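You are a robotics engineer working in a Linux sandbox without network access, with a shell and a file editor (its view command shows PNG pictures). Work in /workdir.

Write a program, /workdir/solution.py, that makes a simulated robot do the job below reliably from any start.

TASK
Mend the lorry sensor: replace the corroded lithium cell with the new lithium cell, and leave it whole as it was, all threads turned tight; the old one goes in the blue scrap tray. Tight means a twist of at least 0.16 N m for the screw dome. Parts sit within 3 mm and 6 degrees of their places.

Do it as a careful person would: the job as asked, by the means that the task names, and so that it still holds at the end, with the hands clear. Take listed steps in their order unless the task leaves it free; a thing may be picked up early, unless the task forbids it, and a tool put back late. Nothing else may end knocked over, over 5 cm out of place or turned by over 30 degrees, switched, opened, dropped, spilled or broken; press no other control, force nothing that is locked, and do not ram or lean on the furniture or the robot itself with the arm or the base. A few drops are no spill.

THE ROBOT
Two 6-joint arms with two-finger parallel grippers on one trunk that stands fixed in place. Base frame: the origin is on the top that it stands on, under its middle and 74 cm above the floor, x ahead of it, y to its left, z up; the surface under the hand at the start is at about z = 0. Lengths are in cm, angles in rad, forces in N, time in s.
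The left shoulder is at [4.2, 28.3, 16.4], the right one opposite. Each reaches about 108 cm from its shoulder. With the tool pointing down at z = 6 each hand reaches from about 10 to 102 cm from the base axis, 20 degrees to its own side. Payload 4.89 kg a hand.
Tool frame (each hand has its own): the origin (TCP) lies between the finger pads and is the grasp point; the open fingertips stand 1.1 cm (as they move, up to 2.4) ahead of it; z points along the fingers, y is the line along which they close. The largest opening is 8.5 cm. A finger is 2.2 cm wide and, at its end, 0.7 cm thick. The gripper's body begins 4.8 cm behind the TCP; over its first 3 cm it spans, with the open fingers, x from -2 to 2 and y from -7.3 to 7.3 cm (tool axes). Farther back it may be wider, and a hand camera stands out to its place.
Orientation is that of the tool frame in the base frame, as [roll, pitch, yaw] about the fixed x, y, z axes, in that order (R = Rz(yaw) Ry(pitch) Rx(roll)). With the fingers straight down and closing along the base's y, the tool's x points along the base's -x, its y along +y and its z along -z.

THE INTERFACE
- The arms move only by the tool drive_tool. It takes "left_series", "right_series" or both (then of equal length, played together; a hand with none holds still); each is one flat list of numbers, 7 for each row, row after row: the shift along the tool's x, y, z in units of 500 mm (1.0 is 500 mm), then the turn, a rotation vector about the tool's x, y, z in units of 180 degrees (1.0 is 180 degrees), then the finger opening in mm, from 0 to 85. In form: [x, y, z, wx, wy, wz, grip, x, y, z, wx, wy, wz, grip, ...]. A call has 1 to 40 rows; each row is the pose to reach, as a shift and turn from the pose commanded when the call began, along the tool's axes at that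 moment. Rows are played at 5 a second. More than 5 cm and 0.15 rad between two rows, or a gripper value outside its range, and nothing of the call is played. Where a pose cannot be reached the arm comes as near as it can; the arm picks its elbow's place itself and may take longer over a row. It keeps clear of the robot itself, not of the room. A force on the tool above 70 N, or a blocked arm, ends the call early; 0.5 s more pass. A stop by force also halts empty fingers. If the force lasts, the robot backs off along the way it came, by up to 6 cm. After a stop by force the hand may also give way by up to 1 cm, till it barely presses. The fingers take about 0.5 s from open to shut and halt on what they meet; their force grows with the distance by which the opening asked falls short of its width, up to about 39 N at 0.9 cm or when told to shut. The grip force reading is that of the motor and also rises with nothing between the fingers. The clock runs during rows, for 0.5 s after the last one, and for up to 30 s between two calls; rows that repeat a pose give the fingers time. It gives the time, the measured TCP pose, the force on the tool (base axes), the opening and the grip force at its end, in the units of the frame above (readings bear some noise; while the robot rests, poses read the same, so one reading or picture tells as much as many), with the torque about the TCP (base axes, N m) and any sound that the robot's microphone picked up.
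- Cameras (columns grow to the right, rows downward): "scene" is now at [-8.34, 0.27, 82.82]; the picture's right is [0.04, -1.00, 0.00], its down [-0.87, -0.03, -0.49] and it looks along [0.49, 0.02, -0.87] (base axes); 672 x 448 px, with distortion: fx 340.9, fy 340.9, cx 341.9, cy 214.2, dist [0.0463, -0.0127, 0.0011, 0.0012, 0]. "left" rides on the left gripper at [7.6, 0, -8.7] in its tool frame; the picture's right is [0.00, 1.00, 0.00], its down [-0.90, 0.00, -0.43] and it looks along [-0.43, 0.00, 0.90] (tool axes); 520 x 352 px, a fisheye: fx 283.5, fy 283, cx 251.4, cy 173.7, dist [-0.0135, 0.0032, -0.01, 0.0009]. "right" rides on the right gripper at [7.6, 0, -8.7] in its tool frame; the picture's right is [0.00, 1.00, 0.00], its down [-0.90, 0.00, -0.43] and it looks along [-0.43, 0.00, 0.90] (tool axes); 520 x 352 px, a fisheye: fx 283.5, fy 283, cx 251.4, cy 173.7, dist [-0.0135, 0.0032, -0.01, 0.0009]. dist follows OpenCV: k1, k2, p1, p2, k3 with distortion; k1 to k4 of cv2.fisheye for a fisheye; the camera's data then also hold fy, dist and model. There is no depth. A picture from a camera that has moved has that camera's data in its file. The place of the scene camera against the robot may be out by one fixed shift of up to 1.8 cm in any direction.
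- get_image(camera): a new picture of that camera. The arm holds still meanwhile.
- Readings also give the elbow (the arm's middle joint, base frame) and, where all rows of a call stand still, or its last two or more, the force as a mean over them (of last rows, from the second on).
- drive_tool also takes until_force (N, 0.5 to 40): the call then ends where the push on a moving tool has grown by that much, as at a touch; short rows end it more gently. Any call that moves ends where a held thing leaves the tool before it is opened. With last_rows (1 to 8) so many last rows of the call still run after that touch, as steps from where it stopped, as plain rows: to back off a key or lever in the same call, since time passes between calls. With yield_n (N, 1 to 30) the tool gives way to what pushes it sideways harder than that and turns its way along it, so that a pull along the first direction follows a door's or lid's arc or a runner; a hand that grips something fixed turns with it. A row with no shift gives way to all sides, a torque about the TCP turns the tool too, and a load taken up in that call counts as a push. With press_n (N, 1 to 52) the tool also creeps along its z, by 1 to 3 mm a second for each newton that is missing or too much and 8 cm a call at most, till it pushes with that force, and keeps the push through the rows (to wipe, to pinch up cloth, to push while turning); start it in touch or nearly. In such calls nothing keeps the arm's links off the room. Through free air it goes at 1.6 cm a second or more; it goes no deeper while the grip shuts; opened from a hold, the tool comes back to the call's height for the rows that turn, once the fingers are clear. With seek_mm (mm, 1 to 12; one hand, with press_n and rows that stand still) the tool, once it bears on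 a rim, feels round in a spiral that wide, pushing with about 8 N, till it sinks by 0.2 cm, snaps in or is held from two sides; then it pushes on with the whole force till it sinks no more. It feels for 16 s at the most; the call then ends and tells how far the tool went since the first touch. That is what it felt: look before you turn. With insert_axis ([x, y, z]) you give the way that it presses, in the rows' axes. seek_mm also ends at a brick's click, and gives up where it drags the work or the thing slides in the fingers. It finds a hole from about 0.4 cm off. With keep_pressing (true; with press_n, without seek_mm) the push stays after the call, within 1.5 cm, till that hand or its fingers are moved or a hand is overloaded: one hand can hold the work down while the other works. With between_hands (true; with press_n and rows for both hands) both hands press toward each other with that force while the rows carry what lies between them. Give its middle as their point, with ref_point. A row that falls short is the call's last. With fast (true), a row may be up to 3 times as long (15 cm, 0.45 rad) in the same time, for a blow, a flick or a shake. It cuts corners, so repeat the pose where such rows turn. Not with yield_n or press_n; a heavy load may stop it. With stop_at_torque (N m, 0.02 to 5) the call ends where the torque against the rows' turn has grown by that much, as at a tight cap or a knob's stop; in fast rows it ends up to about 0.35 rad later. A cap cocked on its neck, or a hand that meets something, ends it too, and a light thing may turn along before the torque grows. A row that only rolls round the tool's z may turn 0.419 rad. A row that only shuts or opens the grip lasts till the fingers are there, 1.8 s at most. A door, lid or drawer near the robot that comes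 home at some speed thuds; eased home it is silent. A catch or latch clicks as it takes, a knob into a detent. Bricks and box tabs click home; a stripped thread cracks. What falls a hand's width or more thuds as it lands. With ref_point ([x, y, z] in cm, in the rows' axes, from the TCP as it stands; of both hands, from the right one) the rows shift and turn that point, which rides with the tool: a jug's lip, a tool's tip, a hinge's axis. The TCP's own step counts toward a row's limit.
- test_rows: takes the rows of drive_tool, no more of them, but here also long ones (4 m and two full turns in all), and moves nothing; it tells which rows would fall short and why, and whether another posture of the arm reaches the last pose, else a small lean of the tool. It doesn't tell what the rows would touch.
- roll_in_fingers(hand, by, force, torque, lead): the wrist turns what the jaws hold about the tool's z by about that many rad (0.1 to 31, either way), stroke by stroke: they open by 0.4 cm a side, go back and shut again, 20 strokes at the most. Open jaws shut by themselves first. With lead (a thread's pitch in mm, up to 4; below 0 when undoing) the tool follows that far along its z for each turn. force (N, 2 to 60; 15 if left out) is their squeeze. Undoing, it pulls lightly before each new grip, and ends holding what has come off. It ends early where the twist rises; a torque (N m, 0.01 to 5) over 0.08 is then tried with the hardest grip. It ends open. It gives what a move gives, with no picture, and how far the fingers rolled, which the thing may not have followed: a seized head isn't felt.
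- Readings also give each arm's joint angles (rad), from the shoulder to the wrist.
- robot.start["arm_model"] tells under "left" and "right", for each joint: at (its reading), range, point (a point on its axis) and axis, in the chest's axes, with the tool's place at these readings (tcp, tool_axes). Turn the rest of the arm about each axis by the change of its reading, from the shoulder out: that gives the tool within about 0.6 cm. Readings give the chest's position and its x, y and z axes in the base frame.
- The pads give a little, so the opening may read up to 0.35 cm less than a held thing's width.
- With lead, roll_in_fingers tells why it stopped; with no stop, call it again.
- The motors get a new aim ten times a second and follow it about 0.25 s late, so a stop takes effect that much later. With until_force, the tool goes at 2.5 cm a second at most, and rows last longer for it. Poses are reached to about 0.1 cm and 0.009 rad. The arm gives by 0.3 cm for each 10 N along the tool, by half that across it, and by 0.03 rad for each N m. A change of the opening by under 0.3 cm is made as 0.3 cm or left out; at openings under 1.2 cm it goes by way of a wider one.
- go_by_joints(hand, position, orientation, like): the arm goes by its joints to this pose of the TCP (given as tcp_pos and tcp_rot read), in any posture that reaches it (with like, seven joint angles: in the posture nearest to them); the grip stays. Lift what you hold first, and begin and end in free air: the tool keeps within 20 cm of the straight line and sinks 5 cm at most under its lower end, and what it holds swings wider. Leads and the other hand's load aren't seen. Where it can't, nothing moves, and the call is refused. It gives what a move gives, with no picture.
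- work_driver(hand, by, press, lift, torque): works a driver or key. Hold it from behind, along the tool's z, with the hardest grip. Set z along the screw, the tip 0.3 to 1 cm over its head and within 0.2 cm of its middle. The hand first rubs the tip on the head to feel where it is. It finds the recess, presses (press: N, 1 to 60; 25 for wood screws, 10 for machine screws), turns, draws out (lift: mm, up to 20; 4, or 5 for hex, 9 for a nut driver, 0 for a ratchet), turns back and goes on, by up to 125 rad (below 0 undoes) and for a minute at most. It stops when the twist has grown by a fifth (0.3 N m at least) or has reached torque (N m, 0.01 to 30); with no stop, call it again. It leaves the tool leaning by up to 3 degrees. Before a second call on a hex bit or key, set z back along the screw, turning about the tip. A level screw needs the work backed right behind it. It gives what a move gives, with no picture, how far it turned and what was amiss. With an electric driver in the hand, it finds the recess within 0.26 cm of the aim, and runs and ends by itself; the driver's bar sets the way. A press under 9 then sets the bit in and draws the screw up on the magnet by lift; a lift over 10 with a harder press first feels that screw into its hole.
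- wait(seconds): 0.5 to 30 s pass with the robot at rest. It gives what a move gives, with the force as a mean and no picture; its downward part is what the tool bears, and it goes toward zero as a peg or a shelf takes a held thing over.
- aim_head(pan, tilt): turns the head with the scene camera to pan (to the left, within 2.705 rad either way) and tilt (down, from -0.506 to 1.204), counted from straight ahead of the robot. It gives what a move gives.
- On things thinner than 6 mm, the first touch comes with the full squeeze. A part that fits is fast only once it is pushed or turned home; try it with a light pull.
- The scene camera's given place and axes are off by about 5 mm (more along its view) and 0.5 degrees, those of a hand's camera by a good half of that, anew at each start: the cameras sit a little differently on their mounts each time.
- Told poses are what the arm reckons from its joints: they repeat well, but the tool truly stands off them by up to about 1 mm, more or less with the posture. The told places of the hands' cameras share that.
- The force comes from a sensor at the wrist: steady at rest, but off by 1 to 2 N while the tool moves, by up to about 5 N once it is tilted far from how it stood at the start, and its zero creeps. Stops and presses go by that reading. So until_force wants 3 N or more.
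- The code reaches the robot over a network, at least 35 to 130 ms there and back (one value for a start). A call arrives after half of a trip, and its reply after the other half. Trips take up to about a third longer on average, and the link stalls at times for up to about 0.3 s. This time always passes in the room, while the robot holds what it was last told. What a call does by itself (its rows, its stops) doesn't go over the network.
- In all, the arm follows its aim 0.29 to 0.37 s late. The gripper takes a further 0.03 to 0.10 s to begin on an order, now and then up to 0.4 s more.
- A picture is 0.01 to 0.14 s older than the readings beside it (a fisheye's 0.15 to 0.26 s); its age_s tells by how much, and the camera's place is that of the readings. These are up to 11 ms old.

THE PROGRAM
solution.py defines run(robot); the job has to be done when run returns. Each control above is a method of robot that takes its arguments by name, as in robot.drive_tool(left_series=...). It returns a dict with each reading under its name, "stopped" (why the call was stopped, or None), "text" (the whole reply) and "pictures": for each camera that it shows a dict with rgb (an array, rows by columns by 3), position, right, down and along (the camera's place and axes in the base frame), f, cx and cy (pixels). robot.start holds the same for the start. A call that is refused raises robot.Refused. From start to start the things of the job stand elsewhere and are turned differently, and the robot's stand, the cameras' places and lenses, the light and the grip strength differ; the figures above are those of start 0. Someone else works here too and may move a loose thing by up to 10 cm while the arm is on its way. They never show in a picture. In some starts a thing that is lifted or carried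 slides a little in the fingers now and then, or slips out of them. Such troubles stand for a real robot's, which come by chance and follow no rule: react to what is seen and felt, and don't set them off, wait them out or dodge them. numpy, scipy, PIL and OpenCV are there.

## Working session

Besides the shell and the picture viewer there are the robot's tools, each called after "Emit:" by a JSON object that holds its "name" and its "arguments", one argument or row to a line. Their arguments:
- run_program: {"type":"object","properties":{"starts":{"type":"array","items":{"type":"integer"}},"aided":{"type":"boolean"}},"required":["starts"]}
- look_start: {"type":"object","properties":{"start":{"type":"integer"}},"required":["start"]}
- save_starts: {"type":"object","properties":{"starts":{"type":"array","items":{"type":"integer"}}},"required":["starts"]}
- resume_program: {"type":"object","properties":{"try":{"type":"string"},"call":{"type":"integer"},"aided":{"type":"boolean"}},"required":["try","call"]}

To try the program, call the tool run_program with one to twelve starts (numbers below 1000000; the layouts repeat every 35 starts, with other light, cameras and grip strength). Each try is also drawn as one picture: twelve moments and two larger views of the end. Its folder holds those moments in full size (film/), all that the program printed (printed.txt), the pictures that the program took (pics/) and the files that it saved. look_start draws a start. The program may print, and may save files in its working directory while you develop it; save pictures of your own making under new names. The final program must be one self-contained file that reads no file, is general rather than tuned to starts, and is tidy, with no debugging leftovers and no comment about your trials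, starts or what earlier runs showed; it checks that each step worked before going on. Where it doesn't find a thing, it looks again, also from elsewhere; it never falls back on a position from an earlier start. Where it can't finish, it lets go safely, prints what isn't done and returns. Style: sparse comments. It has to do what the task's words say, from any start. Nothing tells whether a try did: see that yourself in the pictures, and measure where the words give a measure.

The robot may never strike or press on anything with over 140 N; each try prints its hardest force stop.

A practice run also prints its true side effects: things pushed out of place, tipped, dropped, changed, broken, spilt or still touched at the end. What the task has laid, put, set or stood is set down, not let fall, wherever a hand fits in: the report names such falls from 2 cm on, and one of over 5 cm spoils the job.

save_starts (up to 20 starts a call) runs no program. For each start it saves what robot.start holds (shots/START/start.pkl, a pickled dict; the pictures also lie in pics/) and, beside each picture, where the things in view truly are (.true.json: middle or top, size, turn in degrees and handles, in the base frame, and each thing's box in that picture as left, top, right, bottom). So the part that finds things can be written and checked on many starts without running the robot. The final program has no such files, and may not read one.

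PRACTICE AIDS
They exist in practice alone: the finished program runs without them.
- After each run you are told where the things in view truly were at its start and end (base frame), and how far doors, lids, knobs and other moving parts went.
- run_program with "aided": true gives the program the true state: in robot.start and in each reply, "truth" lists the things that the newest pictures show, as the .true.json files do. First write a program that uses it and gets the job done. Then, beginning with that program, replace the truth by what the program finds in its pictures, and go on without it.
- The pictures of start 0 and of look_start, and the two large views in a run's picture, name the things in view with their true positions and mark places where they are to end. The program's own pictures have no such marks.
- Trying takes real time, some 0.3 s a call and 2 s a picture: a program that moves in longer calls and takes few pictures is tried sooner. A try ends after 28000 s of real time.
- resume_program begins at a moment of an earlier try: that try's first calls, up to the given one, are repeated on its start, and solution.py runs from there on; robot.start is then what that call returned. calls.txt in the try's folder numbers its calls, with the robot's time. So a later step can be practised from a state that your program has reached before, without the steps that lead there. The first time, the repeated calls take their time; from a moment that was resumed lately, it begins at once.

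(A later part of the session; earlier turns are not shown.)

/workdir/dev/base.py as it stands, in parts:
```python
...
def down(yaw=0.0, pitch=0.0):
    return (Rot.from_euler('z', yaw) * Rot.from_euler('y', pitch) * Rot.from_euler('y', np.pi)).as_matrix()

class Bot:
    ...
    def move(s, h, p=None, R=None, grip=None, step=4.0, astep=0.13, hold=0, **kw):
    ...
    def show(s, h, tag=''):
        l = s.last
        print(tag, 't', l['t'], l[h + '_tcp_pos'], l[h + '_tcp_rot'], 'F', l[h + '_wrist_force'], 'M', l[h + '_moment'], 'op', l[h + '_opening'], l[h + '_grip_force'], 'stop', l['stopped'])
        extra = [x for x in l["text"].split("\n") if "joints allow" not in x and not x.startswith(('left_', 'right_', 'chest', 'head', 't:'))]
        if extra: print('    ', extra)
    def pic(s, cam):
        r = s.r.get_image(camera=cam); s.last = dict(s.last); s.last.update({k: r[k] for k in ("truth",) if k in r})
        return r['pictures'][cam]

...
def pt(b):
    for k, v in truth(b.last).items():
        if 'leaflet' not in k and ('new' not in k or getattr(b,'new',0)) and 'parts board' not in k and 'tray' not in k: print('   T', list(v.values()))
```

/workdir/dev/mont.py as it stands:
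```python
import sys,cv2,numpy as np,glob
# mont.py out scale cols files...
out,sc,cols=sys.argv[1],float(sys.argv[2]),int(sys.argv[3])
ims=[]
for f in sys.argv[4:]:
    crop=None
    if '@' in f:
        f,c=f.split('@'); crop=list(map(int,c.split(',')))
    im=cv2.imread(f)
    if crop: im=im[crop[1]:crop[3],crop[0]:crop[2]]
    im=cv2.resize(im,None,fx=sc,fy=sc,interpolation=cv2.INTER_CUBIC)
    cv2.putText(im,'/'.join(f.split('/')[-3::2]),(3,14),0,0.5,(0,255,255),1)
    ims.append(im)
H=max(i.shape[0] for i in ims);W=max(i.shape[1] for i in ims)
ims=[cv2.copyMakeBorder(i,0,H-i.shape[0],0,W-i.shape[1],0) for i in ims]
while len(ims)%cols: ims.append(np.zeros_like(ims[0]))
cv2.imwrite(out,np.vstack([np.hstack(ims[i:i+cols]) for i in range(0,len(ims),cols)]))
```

```bash
cd /workdir; cat > dev/e4.py <<'EOF'
def run(robot):
    b = Bot(robot); b.grip['right'] = 50
    c = np.array([26.85, -1.35, 0]); yaw = np.radians(-103 + 90)
    b.move('right', [41, 8, 12.2], down())
    b.move('right', [41, 8, 4.8], down())
    b.move('right', [41, 8, 3.5], down(), until_force=4); b.show('right')
    b.move('right', grip=80, hold=2)
    b.move('right', [41, 8, 12], down()); b.pic('right'); pt(b)
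    b.move('right', c + [0, 0, 12], down(yaw)); 
    b.move('right', c + [0, 0, 7], down(yaw)); b.pic('right'); pt(b)
    b.move('right', c + [0, 0, 7], down(yaw + np.pi / 2)); b.pic('right'); pt(b)
    b.move('right', c + [0, 0, 6.5], down(yaw, -0.6)); b.pic('right'); pt(b)
    b.move('right', c + [0, 0, 7], down(yaw))
    b.move('right', c + [0, 0, 7], down(yaw + np.pi / 2))
    b.move('right', c + [0, 0, 6.5], down(yaw+ np.pi / 2, -0.6)); b.pic('right'); pt(b)
    b.move('right', c + [0, 0, 7], down(yaw + np.pi / 2))
    b.move('right', c + [0, 0, 7], down(yaw))
    b.move('right', c + [0, 0, 5.6], down(yaw), grip=30);  b.pic('right'); pt(b)
    b.move('right', grip=10, hold=3); b.show('right'); b.pic('right'); pt(b)
EOF
cat dev/base.py dev/e4.py > solution.py
```

```text
(no output)
```

Emit:
{"name": "resume_program", "arguments": {
  "try": "runs/006_start0",
  "call": 23,
  "aided": true
}}

```text
start 0: the program ran to its end; ended at 89 s after 23 calls; force stops 0; side effects: lorry body is still touched; lorry card is still touched; picture: runs/007_start0/film.png
truly, at the start (base frame, cm): lorry sensor body middle [26.9, -1.4, 3.2], turned -105.0 degrees; new lithium cell middle [37.9, -7.0, 2.3], turned -90.0 degrees; screw dome middle [26.9, -1.4, 4.4], turned -105.0 degrees; blue scrap tray top [29.8, -18.0, 1.5], turned -90.0 degrees; lorry sensor leaflet middle [59.9, 4.7, 13.3], turned -90.0 degrees; green parts board middle [31.9, 8.0, 1.0], turned -90.0 degrees; scrap tray middle [29.8, -18.0, 2.3], turned -90.0 degrees
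truly, at the end (base frame, cm): lorry sensor body middle [26.9, -1.3, 3.1], turned -103.0 degrees; new lithium cell middle [37.9, -7.0, 2.1], turned -90.0 degrees; round radio board middle [26.9, -1.3, 5.0], turned -103.0 degrees; screw dome middle [41.8, 18.4, 3.9], turned -91.0 degrees; blue scrap tray top [29.8, -17.9, 1.4], turned -90.0 degrees; green parts board middle [31.9, 8.0, 0.9], turned -90.0 degrees; scrap tray middle [29.8, -17.9, 2.2], turned -90.0 degrees; lorry sensor leaflet middle [59.9, 4.7, 13.3], turned -90.0 degrees
shoulder); short by 0.9 cm and 0.122 rad)']
   T ['lorry sensor body', [26.8, -1.4, 3.2], [12.4, 5.8, 4.2], -103.0, 0, [1.1, 5.3]]
   T ['cell clamp', [26.9, -1.3, 4.3], [4.6, 1.4, 0.8], -103.0, 0, [3.9, 4.7]]
   T ['round radio board', [26.8, -1.4, 5.2], [4.7, 4.8, 1.1], -103.0, 0, [4.7, 5.7]]
   T ['screw dome', [41.8, 18.4, 4.0], [5.8, 5.8, 4.1], -91.0, 90, [0.2, 7.8]]
   T ['lorry sensor body', [26.8, -1.4, 3.2], [12.4, 5.8, 4.2], -103.0, 0, [1.1, 5.3]]
   T ['cell clamp', [26.9, -1.3, 4.3], [4.6, 1.4, 0.8], -103.0, 0, [3.9, 4.7]]
   T ['round radio board', [26.8, -1.4, 5.2], [4.7, 4.8, 1.1], -103.0, 0, [4.7, 5.7]]
   T ['screw dome', [41.8, 18.4, 4.0], [5.8, 5.8, 4.1], -91.0, 90, [0.2, 7.8]]
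   T ['lorry sensor body', [26.8, -1.4, 3.2], [12.4, 5.8, 4.2], -103.0, 0, [1.1, 5.3]]
   T ['cell clamp', [26.9, -1.3, 4.3], [4.6, 1.4, 0.8], -103.0, 0, [3.9, 4.7]]
   T ['round radio board', [26.8, -1.4, 5.2], [4.7, 4.8, 1.1], -103.0, 0, [4.7, 5.7]]
   T ['screw dome', [41.8, 18.4, 4.0], [5.8, 5.8, 4.1], -91.0, 90, [0.2, 7.8]]
   T ['lorry sensor body', [26.8, -1.4, 3.2], [12.4, 5.8, 4.2], -103.0, 0, [1.1, 5.3]]
   T ['cell clamp', [26.9, -1.3, 4.3], [4.6, 1.4, 0.8], -103.0, 0, [3.9, 4.7]]
   T ['round radio board', [26.8, -1.4, 5.2], [4.7, 4.8, 1.1], -103.0, 0, [4.7, 5.7]]
   T ['screw dome', [41.8, 18.4, 4.0], [5.8, 5.8, 4.1], -91.0, 90, [0.2, 7.8]]
   T ['corroded lithium cell', [26.8, -1.3, 3.5], [2.4, 2.4, 0.8], -103.0, 0, [3.1, 3.9]]
   T ['lorry sensor body', [26.8, -1.4, 3.2], [12.4, 5.8, 4.2], -103.0, 0, [1.1, 5.3]]
   T ['cell clamp', [26.9, -1.3, 4.3], [4.6, 1.4, 0.8], -103.0, 0, [3.9, 4.7]]
   T ['round radio board', [26.8, -1.4, 5.2], [4.7, 4.8, 1.1], -103.0, 0, [4.7, 5.7]]
   T ['screw dome', [41.8, 18.4, 4.0], [5.8, 5.8, 4.1], -91.0, 90, [0.2, 7.8]]
   T ['corroded lithium cell', [26.8, -1.3, 3.5], [2.4, 2.4, 0.8], -103.0, 0, [3.1, 3.9]]
   T ['lorry sensor body', [26.9, -1.3, 3.1], [12.4, 5.8, 4.2], -103.0, 0, [1.0, 5.2]]
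   T ['round radio board', [26.9, -1.3, 5.0], [4.7, 4.8, 1.1], -103.0, 0, [4.5, 5.5]]
   T ['screw dome', [41.8, 18.4, 3.9], [5.8, 5.8, 4.1], -91.0, 90, [0.1, 7.7]]
 t 89.0 [26.91, -1.3, 6.81] [-3.141, -0.002, 2.913] F [-4.5, -6.3, 32.6] M [-0.11, 0.1, -0.02] op 4.0 35.7 stop None
   T ['lorry sensor body', [26.9, -1.3, 3.1], [12.4, 5.8, 4.2], -103.0, 0, [1.0, 5.2]]
   T ['round radio board', [26.9, -1.3, 5.0], [4.7, 4.8, 1.1], -103.0, 0, [4.5, 5.5]]
   T ['screw dome', [41.8, 18.4, 3.9], [5.8, 5.8, 4.1], -91.0, 90, [0.1, 7.7]]
```

```bash
cd /workdir; D=$(ls -d runs/* | tail -1); head -8 $D/printed.txt | cut -c1-200; ls $D/pics | grep png | xargs; python3 dev/mont.py /tmp/m.png 3 2 $(ls $D/pics/*.png | tail -6 | sed 's/$/@110,70,400,320/'); tail -3 $D/calls.txt
```

```text
 t 59.4 [28.6, 0.23, 12.19] [3.126, 0.009, 0.721] F [-0.1, -0.2, -0.2] M [0.05, -0.04, 0.01] op 5.8 23.4 stop None
     ['right hand out of reach, approached as far as the arm can: row 1 (row 1: joint 6 at its end (1 is at the shoulder); short by 0.9 cm and 0.122 rad)']
   T ['lorry sensor body', [26.8, -1.4, 3.2], [12.4, 5.8, 4.2], -103.0, 0, [1.1, 5.3]]
   T ['cell clamp', [26.9, -1.3, 4.3], [4.6, 1.4, 0.8], -103.0, 0, [3.9, 4.7]]
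   T ['round radio board', [26.8, -1.4, 5.2], [4.7, 4.8, 1.1], -103.0, 0, [4.7, 5.7]]
   T ['screw dome', [41.8, 18.4, 4.0], [5.8, 5.8, 4.1], -91.0, 90, [0.2, 7.8]]
   T ['lorry sensor body', [26.8, -1.4, 3.2], [12.4, 5.8, 4.2], -103.0, 0, [1.1, 5.3]]
   T ['cell clamp', [26.9, -1.3, 4.3], [4.6, 1.4, 0.8], -103.0, 0, [3.9, 4.7]]
036_right.png 040_right.png 042_right.png 045_right.png 051_right.png 056_right.png 058_right.png
44 87.4 s get_image
45 89.0 s drive_tool
46 89.1 s get_image
```

View /tmp/m.png

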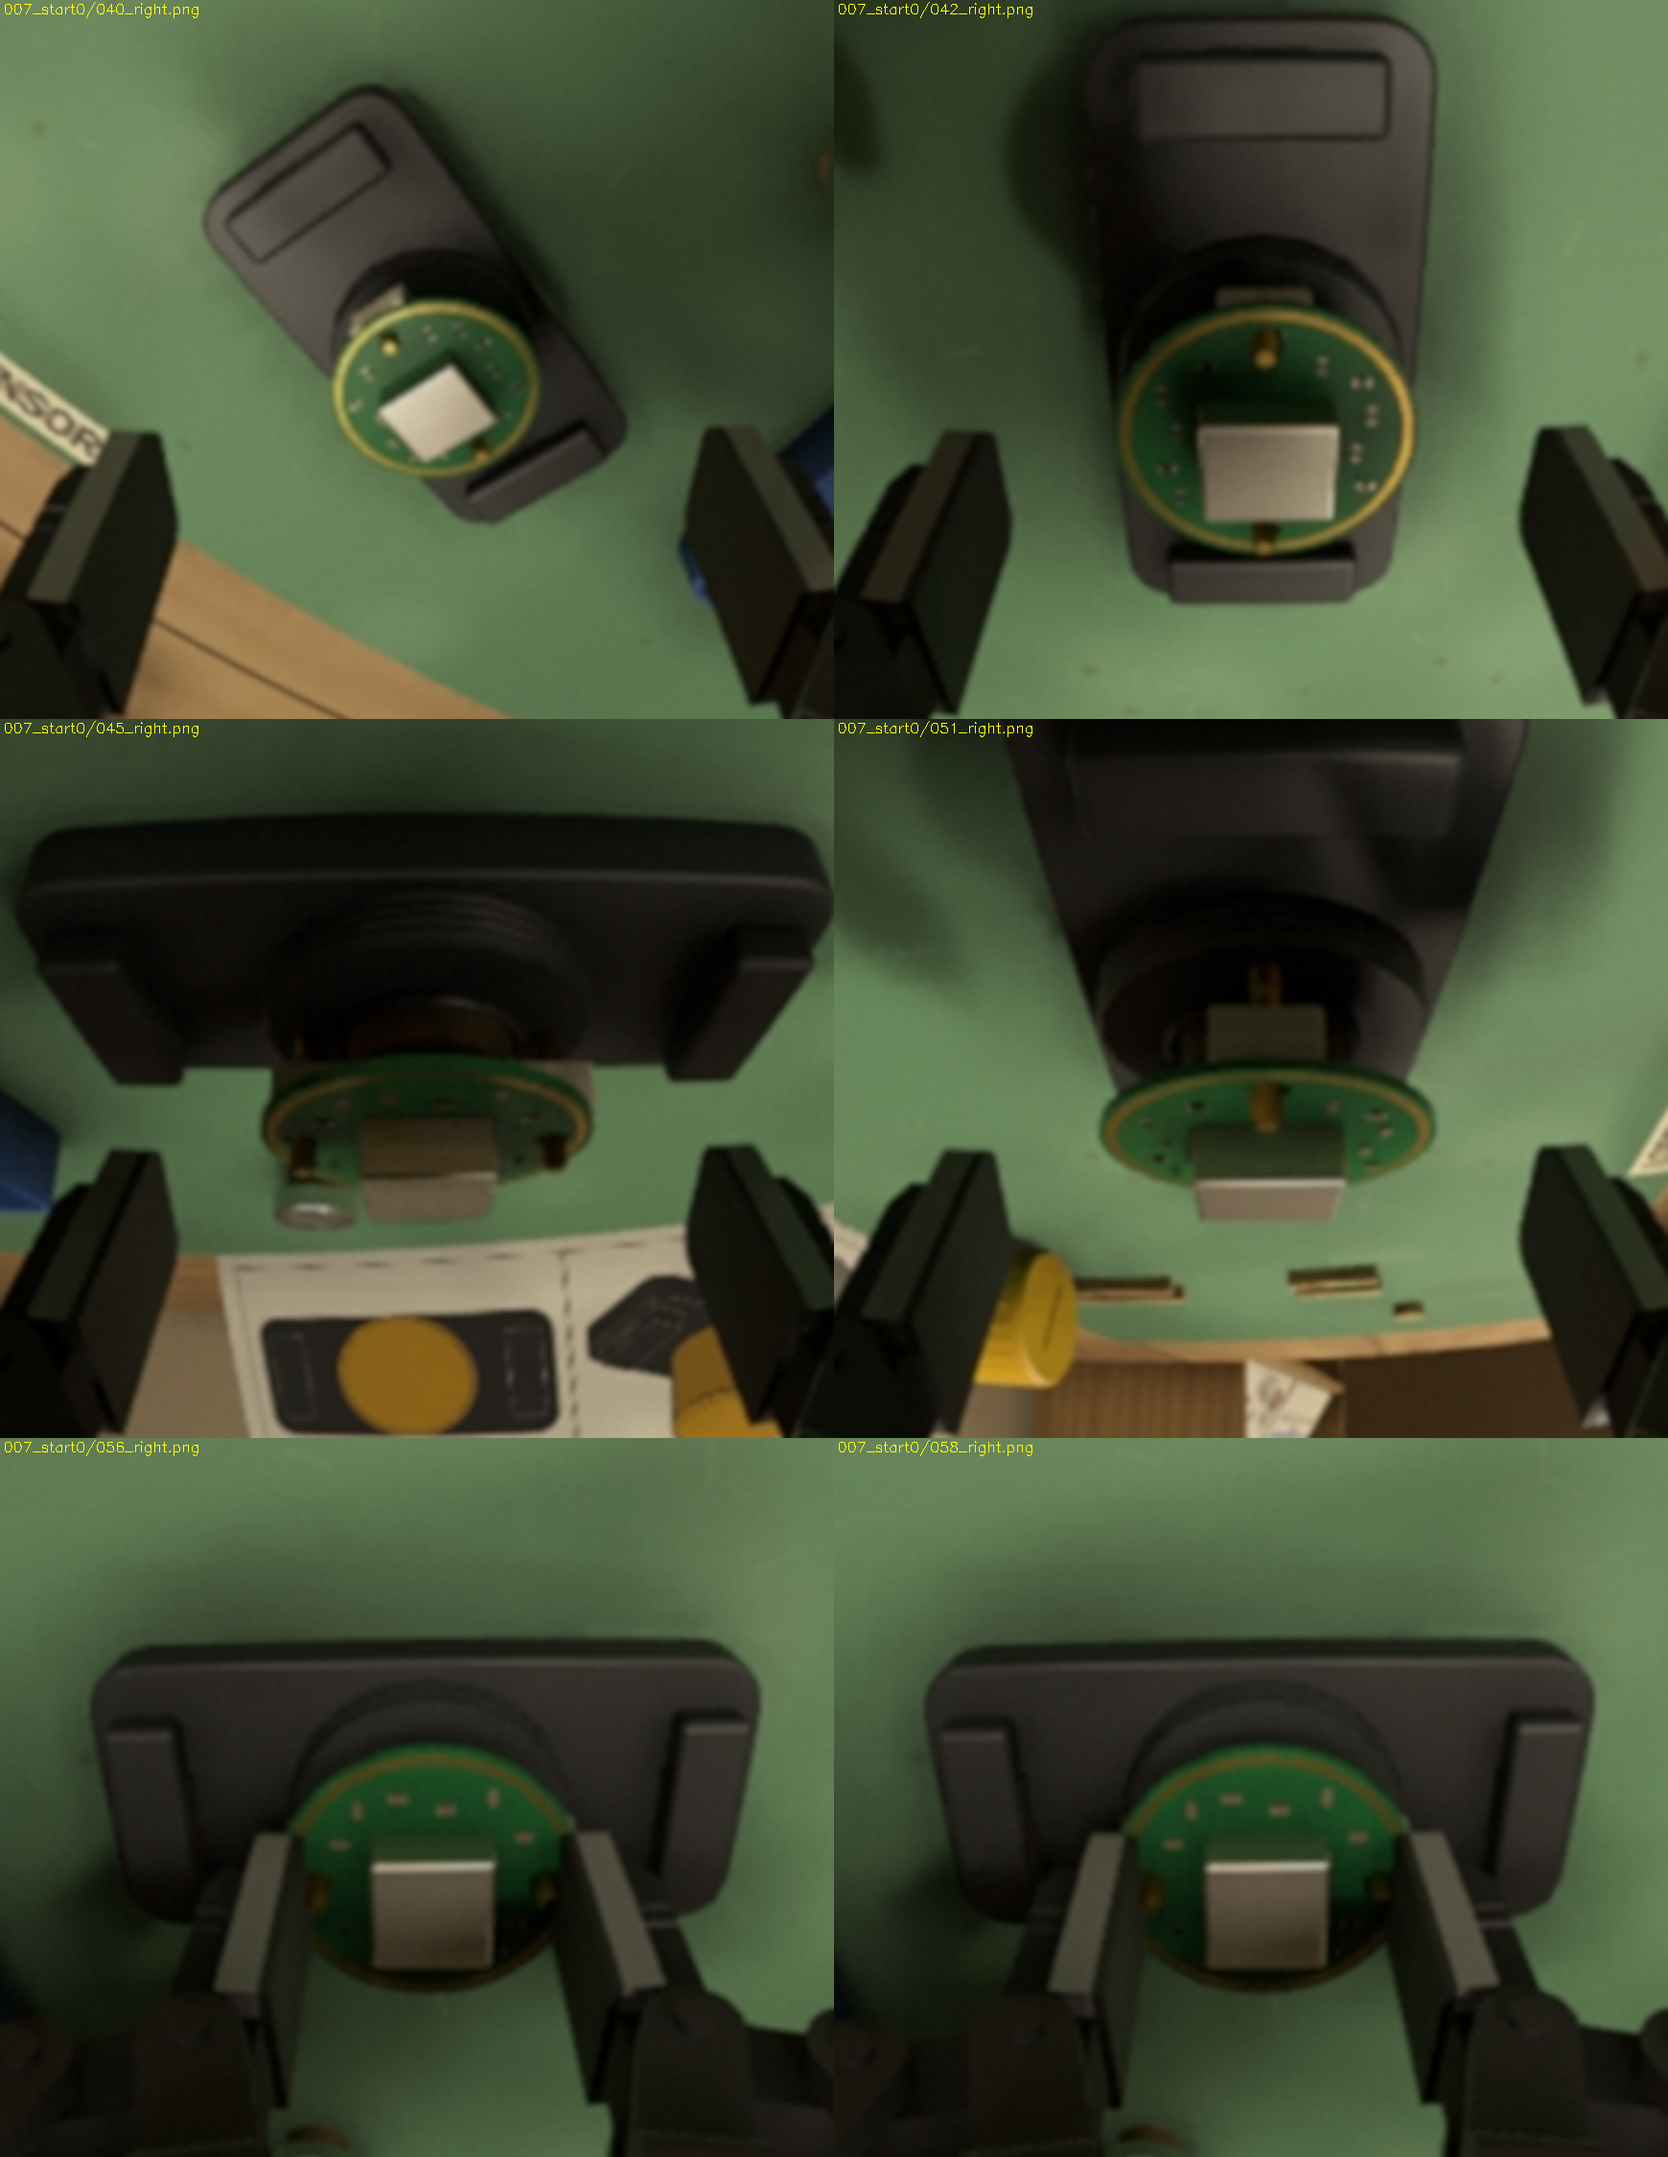

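```bash
cd /workdir; cat > dev/base.py <<'EOF'
import numpy as np, cv2, pickle
from scipy.spatial.transform import Rotation as Rot
LOG = open('log.txt', 'w')
def log(*a):
    print(*a, file=LOG, flush=True)
np.set_printoptions(precision=3, suppress=True, linewidth=200)

def down(yaw=0.0, pitch=0.0):
    return (Rot.from_euler('z', yaw) * Rot.from_euler('y', pitch + np.pi)).as_matrix()

class Arm:
    def __init__(s, robot, h):
        s.r, s.h = robot, h; s.last = robot.start
        s.grip = min(85, robot.start[h + '_opening'] * 10)
        s.yaw = s.pitch = 0.0
        s.sync()
        x = -s.R[:, 0]
        y = np.arctan2(x[1], x[0])
        q = s.last[h + '_joint angles']
        guess = (q[0] - q[6]) * (-1 if h == 'left' else 1) * 1.0
        log('yaw', y, 'q', q)
        s.yaw = y
    def pose(s):
        return np.array(s.last[s.h + '_tcp_pos'], float), Rot.from_euler('xyz', s.last[s.h + '_tcp_rot']).as_matrix()
    def sync(s):
        s.p, s.R = s.pose()
    def call(s, name, **kw):
        s.last = getattr(s.r, name)(**kw)
        return s.last
    def move(s, p=None, yaw=None, pitch=None, grip=None, step=4.0, astep=0.13, hold=0, **kw):
        p = s.p if p is None else np.array(p, float)
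        yaw = s.yaw if yaw is None else yaw
        pitch = s.pitch if pitch is None else pitch
        g = s.grip if grip is None else grip
        n = max(1, int(np.ceil(np.linalg.norm(p - s.p) / step)), int(np.ceil(np.hypot(yaw - s.yaw, pitch - s.pitch) / astep)))
        P = [(s.p + (p - s.p) * i / n, s.yaw + (yaw - s.yaw) * i / n, s.pitch + (pitch - s.pitch) * i / n) for i in range(1, n + 1)]
        P += [P[-1]] * hold
        k = min(40, int(2.6 / astep))
        while P:
            part, P = P[:k], P[k:]
            rows = []
            for q, y, t in part:
                rows += list(s.R.T @ (q - s.p) / 50) + list(Rot.from_matrix(s.R.T @ down(y, t)).as_rotvec() / np.pi) + [g]
            s.call('drive_tool', **{s.h + '_series': [float(x) for x in rows]}, **kw)
            s.p, s.yaw, s.pitch = part[-1]; s.R = down(s.yaw, s.pitch); s.grip = g
            if s.last['stopped'] or 'press_n' in kw:
                s.sync()
                if s.last['stopped']: break
        return s.last
    def show(s, tag=''):
        l = s.last; h = s.h
        p, R = s.pose()
        log(tag, 't', l['t'], p, 'err mm', ((p - s.p) * 10).round(1), 'mrad', (Rot.from_matrix(R @ s.R.T).as_rotvec() * 1000).round(0), 'F', l[h + '_wrist_force'], 'M', l[h + '_moment'], 'op', l[h + '_opening'], l[h + '_grip_force'], l['stopped'] or '')
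        extra = [x for x in l["text"].split("\n") if "joints allow" not in x and not x.startswith(('left_', 'right_', 'chest', 'head', 't:', 'stopped'))]
        if extra: log('    ', extra)
    def pic(s, cam=None):
        r = s.r.get_image(camera=cam or s.h); s.last = dict(s.last); s.last.update({k: r[k] for k in ("truth",) if k in r})
        return r['pictures'][cam or s.h]

def truth(r):
    t = r['truth']
    return {x['name']: x for x in (t['things'] if isinstance(t, dict) else t)}
def pt(b, *names):
    log('   T', '; '.join(f"{k.split()[-1] if 'cell' not in k[-4:] else k[:3]} {v['centre']} y{v['yaw']} t{v['tilt']}" for k, v in truth(b.last).items() if 'leaflet' not in k and 'parts board' not in k and 'tray' not in k and (not names or any(n in k for n in names))))
EOF
cat > dev/e5.py <<'EOF'
def run(robot):
    a = Arm(robot, 'right')
    a.move([35, -20, 30], 0); a.show()
    a.move([38, 6, 8], 0); a.show()
    for d in ([0.02,0,0],[0.02,0,0],[0.05,0,0],[0.05,0,0],[-0.05,0,0],[-0.05,0,0],[0,0.05,0],[0,0.05,0],[0,-0.1,0],[0,0,-0.5],[0,0,-0.5],[0,0,-0.5],[0,0,0],[0,0,0]):
        a.move(a.p + d, hold=1); a.show(str(d))
    for y in (0.5, 1.57, 3.14, 1.57, 0, -1.57):
        a.move(yaw=y, hold=1); a.show('yaw %s' % y); log(a.last['right_joint angles'])
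    a.move(yaw=0)
    for g in (85, 70, 58, 45, 35, 24, 14, 0):
        a.move([38, 6, 4.2], grip=g, hold=3)
        a.move([38, 6, 1.5], until_force=3, step=0.2); a.show('touch %d' % g)
        a.move(a.p + [0, 0, 0.5], hold=1); a.show()
EOF
cat dev/base.py dev/e5.py > solution.py
```

```text
(no output)
```

Emit:
{"name": "run_program", "arguments": {
  "starts": [0],
  "aided": true
}}

```text
start 0: the program ran to its end; ended at 86 s after 47 calls; force stops 0; side effects: none; picture: runs/008_start0/film.png
truly, at the start (base frame, cm): lorry sensor body middle [26.9, -1.4, 3.2], turned -105.0 degrees; new lithium cell middle [37.9, -7.0, 2.3], turned -90.0 degrees; screw dome middle [26.9, -1.4, 4.4], turned -105.0 degrees; blue scrap tray top [29.8, -18.0, 1.5], turned -90.0 degrees; lorry sensor leaflet middle [59.9, 4.7, 13.3], turned -90.0 degrees; green parts board middle [31.9, 8.0, 1.0], turned -90.0 degrees; scrap tray middle [29.8, -18.0, 2.3], turned -90.0 degrees
truly, at the end (base frame, cm): lorry sensor body middle [26.9, -1.4, 3.2], turned -105.0 degrees; new lithium cell middle [37.9, -7.0, 2.3], turned -90.0 degrees; screw dome middle [26.9, -1.4, 4.4], turned -105.0 degrees; blue scrap tray top [29.8, -18.0, 1.5], turned -90.0 degrees; green parts board middle [31.9, 8.0, 1.0], turned -90.0 degrees; lorry sensor leaflet middle [59.9, 4.7, 13.3], turned -90.0 degrees; scrap tray middle [29.8, -18.0, 2.3], turned -90.0 degrees
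```

```bash
cd /workdir; D=$(ls -d runs/* | tail -1); cat $D/log.txt | cut -c1-200
```

```text
yaw -0.0015926535897931142 q [-0.059, -0.052, 0.0, 1.607, 1.553, 1.569, -0.058]
 t 2.0 [ 35.02 -20.07  30.05] err mm [ 0.2 -0.7  0.5] mrad [ 1. -2. -2.] F [0.5, -0.2, 0.5] M [0.07, 0.08, 0.0] op 8.51 0.1 
 t 4.7 [37.96  6.01  8.08] err mm [-0.4  0.1  0.8] mrad [-2.  3. -2.] F [0.3, -0.2, 0.3] M [0.03, 0.03, 0.01] op 8.51 0.0 
[0.02, 0, 0] t 5.9 [37.99  6.01  8.06] err mm [-0.3  0.1  0.6] mrad [-1.  2. -2.] F [0.2, -0.2, 0.3] M [0.02, 0.02, 0.01] op 8.51 0.1 
[0.02, 0, 0] t 7.1 [37.99  6.01  8.06] err mm [-0.5  0.1  0.6] mrad [-1.  2. -2.] F [0.2, -0.3, 0.5] M [0.04, 0.02, 0.01] op 8.51 0.1 
[0.05, 0, 0] t 8.3 [38.11  6.    8.05] err mm [0.2 0.  0.5] mrad [-1.  2. -2.] F [-0.1, -0.1, 0.3] M [0.02, -0.02, 0.02] op 8.51 0.1 
[0.05, 0, 0] t 9.6 [38.11  6.01  8.05] err mm [-0.3  0.1  0.5] mrad [-1.  2. -2.] F [0.0, -0.1, 0.2] M [0.02, -0.01, 0.03] op 8.51 0.0 
[-0.05, 0, 0] t 10.8 [38.11  6.01  8.05] err mm [0.2 0.1 0.5] mrad [-1.  2. -2.] F [-0.1, -0.3, 0.4] M [0.05, -0.02, 0.03] op 8.51 0.0 
[-0.05, 0, 0] t 12.1 [38.04  5.99  8.03] err mm [-0.  -0.1  0.3] mrad [-1.  2. -2.] F [0.2, 0.0, 0.3] M [0.01, 0.02, 0.03] op 8.51 0.0 
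[0, 0.05, 0] t 13.3 [38.04  5.99  8.03] err mm [-0.  -0.6  0.3] mrad [-1.  2. -2.] F [0.1, -0.2, 0.4] M [0.04, 0.01, 0.02] op 8.51 0.1 
[0, 0.05, 0] t 14.5 [38.03  6.08  8.05] err mm [-0.1 -0.2  0.5] mrad [-1.  2. -2.] F [-0.2, -0.3, 0.3] M [0.05, -0.02, 0.03] op 8.51 0.1 
[0, -0.1, 0] t 15.8 [38.04  6.    8.03] err mm [-0.   0.   0.3] mrad [-1.  2. -2.] F [0.1, 0.0, 0.0] M [0.01, 0.01, 0.02] op 8.51 0.0 
[0, 0, -0.5] t 17.0 [38.03  5.99  7.52] err mm [-0.1 -0.1  0.2] mrad [-1.  2. -2.] F [0.3, 0.2, 0.7] M [0.0, 0.04, 0.02] op 8.51 0.0 
[0, 0, -0.5] t 18.2 [38.04  6.01  7.01] err mm [-0.   0.1  0.1] mrad [-1.  2. -2.] F [0.2, 0.0, 0.6] M [0.04, 0.02, 0.01] op 8.51 0.0 
[0, 0, -0.5] t 19.5 [38.03  6.01  6.52] err mm [-0.1  0.1  0.2] mrad [-1.  2. -2.] F [0.0, 0.4, 0.7] M [-0.02, -0.01, 0.02] op 8.51 0.1 
[0, 0, 0] t 20.7 [38.03  6.01  6.52] err mm [-0.1  0.1  0.2] mrad [-1.  2. -2.] F [-0.2, 0.3, 0.6] M [0.0, -0.03, 0.01] op 8.51 0.0 
[0, 0, 0] t 21.9 [38.03  6.01  6.52] err mm [-0.1  0.1  0.2] mrad [-1.  2. -2.] F [-0.1, 0.3, 0.8] M [0.0, -0.02, 0.01] op 8.51 0.0 
yaw 0.5 t 23.7 [38.03  6.01  6.51] err mm [-0.1  0.1  0.1] mrad [1. 2. 3.] F [0.1, 0.2, 0.3] M [-0.03, 0.01, 0.03] op 8.51 0.1 
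[0.747, 0.386, 0.0, 1.878, 2.264, 1.569, 0.244]
yaw 1.57 t 26.6 [38.02  6.    6.49] err mm [-0.2  0.  -0.1] mrad [ 1.  4. -1.] F [0.3, 0.1, 0.5] M [0.0, 0.05, 0.02] op 8.51 0.1 
[0.747, 0.386, 0.0, 1.878, 2.262, 1.567, -0.822]
yaw 3.14 t 30.2 [38.01  6.01  6.54] err mm [-0.3  0.1  0.4] mrad [-2.  3. -3.] F [0.3, 0.1, 0.7] M [0.01, 0.03, 0.01] op 8.51 0.1 
[0.749, 0.386, 0.0, 1.876, 2.258, 1.571, -2.388]
yaw 1.57 t 33.8 [38.    5.99  6.52] err mm [-0.4 -0.1  0.2] mrad [2. 6. 5.] F [0.1, 0.4, 0.6] M [-0.05, 0.0, 0.01] op 8.51 0.1 
[0.745, 0.386, 0.0, 1.878, 2.262, 1.567, -0.827]
yaw 0 t 37.4 [38.    5.99  6.49] err mm [-0.4 -0.1 -0.1] mrad [ 2.  2. -2.] F [0.0, 0.0, 0.5] M [0.01, -0.01, 0.01] op 8.51 0.0 
[0.747, 0.386, 0.0, 1.88, 2.265, 1.569, 0.75]
yaw -1.57 t 41.0 [37.99  5.98  6.51] err mm [-0.5 -0.2  0.1] mrad [-0.  4.  3.] F [0.5, 0.0, 0.2] M [0.01, 0.05, 0.0] op 8.51 0.1 
[0.747, 0.386, 0.0, 1.878, 2.26, 1.569, 2.314]
touch 85 t 49.6 [38.02  6.01  2.15] err mm [0. 0. 0.] mrad [0. 0. 0.] F [-0.6, 0.3, 1.0] M [-0.01, -0.07, -0.01] op 8.51 0.3 stopped in row 13 (right hand): the force on the tool changed by as much as
 t 50.8 [38.03  6.    2.64] err mm [ 0.1 -0.1 -0.1] mrad [ 2. -0. -2.] F [0.2, 0.1, -0.3] M [0.02, 0.02, -0.01] op 8.51 0.0 
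touch 70 t 55.1 [37.94  6.01  2.66] err mm [0. 0. 0.] mrad [0. 0. 0.] F [0.1, 0.0, 1.2] M [0.03, 0.01, 0.02] op 7.0 0.1 stopped in row 10 (right hand): the force on the tool changed by as much as was 
 t 56.3 [37.95  6.01  3.17] err mm [0.1 0.  0.1] mrad [ 2. -0. -2.] F [0.2, 0.1, -0.4] M [-0.02, 0.02, 0.01] op 7.0 0.0 
touch 58 t 60.4 [38.03  6.02  2.98] err mm [0. 0. 0.] mrad [0. 0. 0.] F [0.2, 0.3, 1.7] M [0.03, 0.0, -0.01] op 5.85 0.3 stopped in row 9 (right hand): the force on the tool changed by as much as was 
 t 61.7 [38.04  6.01  3.47] err mm [ 0.1 -0.1 -0.1] mrad [ 2. -0. -0.] F [-0.1, -0.2, -0.2] M [0.02, -0.02, 0.0] op 5.8 0.1 
touch 45 t 65.5 [38.01  6.    3.21] err mm [0. 0. 0.] mrad [0. 0. 0.] F [0.3, 0.3, 1.4] M [0.0, 0.03, 0.03] op 4.51 0.1 stopped in row 8 (right hand): the force on the tool changed by as much as was a
 t 66.7 [38.01  5.95  3.77] err mm [ 0.  -0.5  0.6] mrad [-6. -0.  7.] F [0.5, -0.2, -0.2] M [0.06, 0.05, 0.01] op 4.51 0.1 
touch 35 t 70.3 [38.02  5.98  3.36] err mm [0. 0. 0.] mrad [0. 0. 0.] F [0.1, 1.1, 1.2] M [-0.02, 0.01, 0.01] op 3.53 0.6 stopped in row 7 (right hand): the force on the tool changed by as much as was
 t 71.5 [38.02  5.96  3.87] err mm [ 0.  -0.2  0.1] mrad [-4.  0. -4.] F [0.2, -0.4, -0.1] M [0.08, 0.01, -0.02] op 3.53 0.1 
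touch 24 t 75.1 [38.    5.99  3.45] err mm [0. 0. 0.] mrad [0. 0. 0.] F [0.2, 0.3, 0.8] M [0.07, 0.04, 0.01] op 2.44 0.0 stopped in row 6 (right hand): the force on the tool changed by as much as was 
 t 76.3 [38.    5.93  4.  ] err mm [ 0.  -0.6  0.5] mrad [2. 0. 2.] F [0.2, -0.1, -0.1] M [0.04, 0.01, 0.0] op 2.44 0.1 
touch 14 t 79.8 [38.01  5.95  3.49] err mm [0. 0. 0.] mrad [0. 0. 0.] F [-0.1, -0.1, 1.4] M [0.05, -0.03, 0.01] op 1.4 0.1 stopped in row 6 (right hand): the force on the tool changed by as much as wa
 t 81.1 [37.97  5.96  4.  ] err mm [-0.4  0.1  0.1] mrad [2. 0. 2.] F [0.0, -0.2, 0.1] M [0.05, -0.02, -0.02] op 1.43 0.2 
touch 0 t 84.6 [37.99  6.07  3.44] err mm [0. 0. 0.] mrad [0. 0. 0.] F [0.2, 0.0, 1.6] M [0.01, 0.06, 0.03] op 0.0 28.9 stopped in row 6 (right hand): the force on the tool changed by as much as was a
 t 86.0 [37.98  6.06  3.91] err mm [-0.1 -0.1 -0.3] mrad [ 2. -0. -7.] F [0.4, 0.3, 0.3] M [-0.04, 0.05, 0.01] op 0.0 29.0 
```

```bash
cd /workdir; cat >> dev/base.py <<'EOF'
def tip(w):
    return float(np.interp(w, [0, 1.4, 2.4, 3.5, 4.5, 5.8, 7.0, 8.5], [2.4, 2.39, 2.35, 2.26, 2.11, 1.88, 1.56, 1.05]))
def at(c, z): return np.array([c[0], c[1], z])
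def fine(a, p, yaw=None, **k):
    a.move(p, yaw, hold=1, **k)
    for i in range(3):
        e = np.array(p) - a.pose()[0]
        if np.abs(e).max() < 0.025: break
        a.move(a.p + e * 0.8, hold=1)
EOF
cat > dev/e6.py <<'EOF'
def run(robot):
    a = Arm(robot, 'right')
    T = truth(robot.start)
    c = np.array(T['screw dome']['centre']) + [0, 0.05, 0]
    a.move([35, -20, 30], 0)
    a.move(at(c, 12), -2.0)
    for k in range(2):
        fine(a, at(c, 6.3 + 0.3 * k), -2.0, grip=70, astep=0.4); a.show()
        a.move(grip=45, hold=3); a.show('grip')
        a.move(hold=3, press_n=20 if k == 0 else 4); a.show('press')
        for i in range(11):
            a.move(yaw=a.yaw + 0.5, press_n=20 if k == 0 and i < 2 else 4); a.show('turn %.1f' % (k * 5.5 + i * .5 + .5))
        a.pic(); pt(a)
        if k == 0:
            a.move(grip=70, hold=2)
    p = a.p.copy()
    a.move(p + [0, 0, 0.5], hold=3); a.show('lift'); a.pic(); pt(a)
    a.move(p + [0, 0, 4], hold=3); a.show('lift'); a.pic(); pt(a)
    a.move([41, 8, a.p[2]], 1.57)
    a.move([41, 8, 5.6])
    a.move([41, 8, 4.0], until_force=3, step=0.2); a.show('down')
    a.move(grip=75, hold=2)
    a.move([41, 8, 11]); a.pic(); pt(a)
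    a.move(at(c, 11)); a.pic(); pt(a)
EOF
cat dev/base.py dev/e6.py > solution.py
```

```text
(no output)
```

Emit:
{"name": "run_program", "arguments": {
  "starts": [0],
  "aided": true
}}

```text
start 0: the program ran to its end; ended at 81 s after 53 calls; force stops 0; side effects: none; picture: runs/009_start0/film.png
truly, at the start (base frame, cm): lorry sensor body middle [26.9, -1.4, 3.2], turned -105.0 degrees; new lithium cell middle [37.9, -7.0, 2.3], turned -90.0 degrees; screw dome middle [26.9, -1.4, 4.4], turned -105.0 degrees; blue scrap tray top [29.8, -18.0, 1.5], turned -90.0 degrees; lorry sensor leaflet middle [59.9, 4.7, 13.3], turned -90.0 degrees; green parts board middle [31.9, 8.0, 1.0], turned -90.0 degrees; scrap tray middle [29.8, -18.0, 2.3], turned -90.0 degrees
truly, at the end (base frame, cm): lorry sensor body middle [26.9, -1.3, 3.2], turned -99.0 degrees; new lithium cell middle [37.9, -7.0, 2.3], turned -90.0 degrees; cell clamp middle [26.9, -1.3, 4.3], turned -99.0 degrees; round radio board middle [26.9, -1.3, 5.2], turned -99.0 degrees; screw dome middle [40.9, 8.0, 3.2], turned 55.0 degrees; blue scrap tray top [29.8, -18.0, 1.5], turned -90.0 degrees; green parts board middle [31.9, 8.0, 1.0], turned -90.0 degrees; scrap tray middle [29.8, -18.0, 2.3], turned -90.0 degrees; lorry sensor leaflet middle [59.9, 4.7, 13.3], turned -90.0 degrees
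```

```bash
cd /workdir; D=$(ls -d runs/* | tail -1); cat $D/log.txt | sed 's/err mm.*mrad[^F]*//' | cut -c1-200; tail -1 $D/calls.txt
```

```text
yaw -0.0015926535897931142 q [-0.059, -0.052, 0.0, 1.607, 1.553, 1.569, -0.058]
 t 11.2 [26.94 -1.32  6.37] F [0.2, -0.1, 0.1] M [0.02, 0.03, 0.03] op 7.0 0.0 
grip t 13.0 [26.92 -1.33  6.42] F [-1.1, -0.1, 1.8] M [-0.03, 0.05, 0.01] op 5.71 38.8 
press t 14.6 [26.93 -1.32  6.41] F [-3.2, -3.5, 19.0] M [-0.11, 0.16, 0.02] op 5.71 39.2 
turn 0.5 t 16.3 [26.91 -1.3   6.42] F [-4.9, -2.3, 21.5] M [0.2, 0.16, -0.05] op 5.71 39.2 
turn 1.0 t 17.9 [26.89 -1.29  6.43] F [-4.4, -2.4, 21.4] M [0.2, 0.16, -0.06] op 5.71 39.0 
turn 1.5 t 19.5 [26.94 -1.32  6.45] F [-0.6, 1.2, 4.7] M [0.26, 0.18, -0.03] op 5.71 39.2 
turn 2.0 t 21.4 [26.96 -1.33  6.51] F [1.2, 0.5, 4.1] M [0.38, 0.07, -0.03] op 5.71 38.9 
turn 2.5 t 23.0 [26.97 -1.37  6.52] F [1.3, -1.3, 5.0] M [0.19, 0.09, -0.03] op 5.71 39.4 
turn 3.0 t 24.6 [26.98 -1.42  6.52] F [2.0, -1.2, 5.0] M [0.03, 0.13, -0.03] op 5.71 38.5 
turn 3.5 t 26.3 [27.   -1.4   6.53] F [2.0, -0.9, 5.2] M [0.01, 0.11, -0.01] op 5.71 39.0 
turn 4.0 t 27.9 [27.03 -1.38  6.55] F [1.9, -0.4, 5.4] M [0.01, 0.09, -0.03] op 5.71 38.7 
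turn 4.5 t 29.5 [27.07 -1.34  6.57] F [2.3, -0.4, 5.6] M [-0.05, 0.11, -0.05] op 5.71 39.3 
turn 5.0 t 31.2 [26.96 -1.31  6.57] F [0.8, 0.1, 3.0] M [0.04, 0.03, -0.04] op 5.71 38.7 
turn 5.5 t 32.8 [26.92 -1.32  6.6 ] F [-1.0, 2.2, 3.0] M [0.07, 0.01, -0.05] op 5.71 38.9 
   T body [26.8, -1.3, 3.2] y-101.0 t0; new [37.9, -7.0, 2.3] y-90.0 t0; dome [26.8, -1.3, 4.6] y-150.0 t0
 t 44.2 [26.92 -1.4   6.63] F [0.1, 0.0, -0.3] M [-0.01, 0.02, 0.0] op 7.0 0.0 
grip t 46.1 [26.91 -1.4   6.67] F [-0.2, -0.1, 1.3] M [0.01, -0.02, -0.01] op 5.77 38.5 
press t 47.9 [26.91 -1.4   6.67] F [-0.6, -0.5, 3.0] M [0.03, -0.04, -0.01] op 5.77 38.8 
turn 6.0 t 49.5 [26.92 -1.39  6.69] F [-0.4, -0.8, 3.0] M [0.05, 0.02, -0.04] op 5.77 38.6 
turn 6.5 t 51.1 [26.92 -1.38  6.71] F [2.4, 0.0, 3.1] M [-0.02, 0.0, -0.03] op 5.77 39.3 
turn 7.0 t 52.8 [26.96 -1.35  6.73] F [0.0, -1.5, 5.6] M [0.22, 0.11, -0.04] op 5.77 39.1 
turn 7.5 t 54.4 [26.95 -1.36  6.74] F [-0.1, -1.4, 5.7] M [0.03, 0.16, -0.05] op 5.77 39.1 
turn 8.0 t 56.0 [26.96 -1.33  6.78] F [0.6, -0.6, 2.2] M [0.22, 0.07, -0.02] op 5.77 38.6 
turn 8.5 t 57.6 [26.97 -1.33  6.78] F [2.1, -0.3, 2.5] M [-0.04, 0.05, -0.03] op 5.77 38.6 
turn 9.0 t 59.3 [26.96 -1.32  6.8 ] F [2.0, -0.3, 2.7] M [-0.05, 0.03, -0.05] op 5.77 38.2 
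turn 9.5 t 60.9 [26.95 -1.33  6.81] F [1.7, -1.0, 5.3] M [-0.1, 0.05, -0.04] op 5.77 39.0 
turn 10.0 t 62.6 [26.9  -1.37  6.78] F [-0.4, 0.8, 3.5] M [-0.02, 0.0, 0.0] op 5.77 38.6 
turn 10.5 t 64.2 [26.88 -1.32  6.77] F [0.9, 0.1, 3.7] M [0.03, 0.04, 0.01] op 5.77 39.0 
turn 11.0 t 65.8 [26.92 -1.33  6.76] F [-0.2, 0.4, 4.8] M [-0.05, 0.02, -0.04] op 5.77 38.9 
   T body [26.9, -1.3, 3.2] y-99.0 t0; new [37.9, -7.0, 2.2] y-90.0 t0; dome [26.9, -1.3, 4.6] y166.0 t0
lift t 67.6 [26.93 -1.32  7.05] F [0.2, -0.2, -0.7] M [0.05, 0.0, 0.01] op 5.77 38.6 
   T body [26.9, -1.3, 3.2] y-99.0 t0; new [37.9, -7.0, 2.3] y-90.0 t0; dome [26.9, -1.3, 4.9] y166.0 t0
lift t 69.4 [26.84 -1.42 10.59] F [0.2, 0.0, -1.0] M [0.02, 0.01, 0.01] op 5.77 39.2 
   T body [26.9, -1.3, 3.2] y-99.0 t0; new [37.9, -7.0, 2.3] y-90.0 t0; board [26.9, -1.3, 5.2] y-99.0 t0; dome [26.8, -1.4, 8.4] y166.0 t0
down t 76.0 [40.95  7.93  5.29] F [-0.4, -0.2, 2.2] M [0.02, 0.07, 0.02] op 5.77 38.9 stopped in row 4 (right hand): the force on the tool changed by as much as was asked; the commanded pose now lies 
   T body [26.9, -1.3, 3.2] y-99.0 t0; new [37.9, -7.0, 2.3] y-90.0 t0; clamp [26.9, -1.3, 4.3] y-99.0 t0; board [26.9, -1.3, 5.2] y-99.0 t0; dome [40.9, 8.0, 3.2] y55.0 t0
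   T body [26.9, -1.3, 3.2] y-99.0 t0; new [37.9, -7.0, 2.3] y-90.0 t0; clamp [26.9, -1.3, 4.3] y-99.0 t0; board [26.9, -1.3, 5.2] y-99.0 t0; dome [40.9, 8.0, 3.2] y55.0 t0
53 80.8 s get_image
```

```bash
cd /workdir; cat > dev/e7.py <<'EOF'
def run(robot):
    a = Arm(robot, 'right'); a.grip = 75
    c = np.array([26.88, -1.32]); Y = np.radians(-99 + 180)
    a.move(at(c, 11), Y)
    for name, w, z, rest in (('disc', 1.8, 5.0, [38, 0]), ('clamp', 1.4, 4.05, [32, 8]), ('cell', 2.45, 3.45, [26, 8])):
        a.move(at(c, 10), Y, grip=w * 10 + 14)
        a.move(at(c, z + tip(w) + 1.5), Y); a.pic()
        fine(a, at(c, z + tip(w)), Y); a.show(name); a.pic()
        a.move(grip=w * 10 - 6, hold=3); a.show('grip'); a.pic(); pt(a)
        p = a.p.copy()
        for dz in (0.2, 0.5, 0.9, 1.4, 2.5):
            a.move(p + [0, 0, dz], hold=2, step=0.3); a.show('lift %s' % dz)
        a.pic(); pt(a)
        a.move(at(rest, a.p[2])); a.pic()
        a.move(at(rest, 4.3)); a.pic()
        a.move(at(rest, 3.0), until_force=3, step=0.1); a.show('down')
        a.move(grip=w * 10 + 14, hold=2); a.pic()
        a.move(at(rest, 5)); a.pic(); pt(a)
        a.move(at(rest, 10))
    a.move(at(c, 10), grip=60)
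    a.move(at(c, 7), grip=60); a.pic()
    a.move(at(c, 7), Y - np.pi / 2); a.pic()
    a.move(at(c, 6), Y - np.pi / 2, -0.7); a.pic()
EOF
cat dev/base.py dev/e7.py > solution.py
```

```text
(no output)
```

Emit:
{"name": "resume_program", "arguments": {
  "try": "runs/009_start0",
  "call": 53,
  "aided": true
}}

```text
start 0: the program ran to its end; ended at 170 s after 84 calls; force stops 0; side effects: none; picture: runs/010_start0/film.png
truly, at the start (base frame, cm): lorry sensor body middle [26.9, -1.4, 3.2], turned -105.0 degrees; new lithium cell middle [37.9, -7.0, 2.3], turned -90.0 degrees; screw dome middle [26.9, -1.4, 4.4], turned -105.0 degrees; blue scrap tray top [29.8, -18.0, 1.5], turned -90.0 degrees; lorry sensor leaflet middle [59.9, 4.7, 13.3], turned -90.0 degrees; green parts board middle [31.9, 8.0, 1.0], turned -90.0 degrees; scrap tray middle [29.8, -18.0, 2.3], turned -90.0 degrees
truly, at the end (base frame, cm): lorry sensor body middle [26.8, -1.3, 3.2], turned -99.0 degrees; new lithium cell middle [37.8, -7.0, 2.3], turned -90.0 degrees; cell clamp middle [31.8, 8.0, 1.5], turned -99.0 degrees; round radio board middle [37.9, 0.1, 1.6], turned -99.0 degrees; screw dome middle [40.9, 8.0, 3.2], turned 55.0 degrees; corroded lithium cell middle [26.0, 8.2, 1.5], turned -99.0 degrees; blue scrap tray top [29.8, -18.0, 1.5], turned -90.0 degrees; green parts board middle [31.9, 8.0, 1.0], turned -90.0 degrees; scrap tray middle [29.8, -18.0, 2.3], turned -90.0 degrees; lorry sensor leaflet middle [59.9, 4.7, 13.3], turned -90.0 degrees
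```

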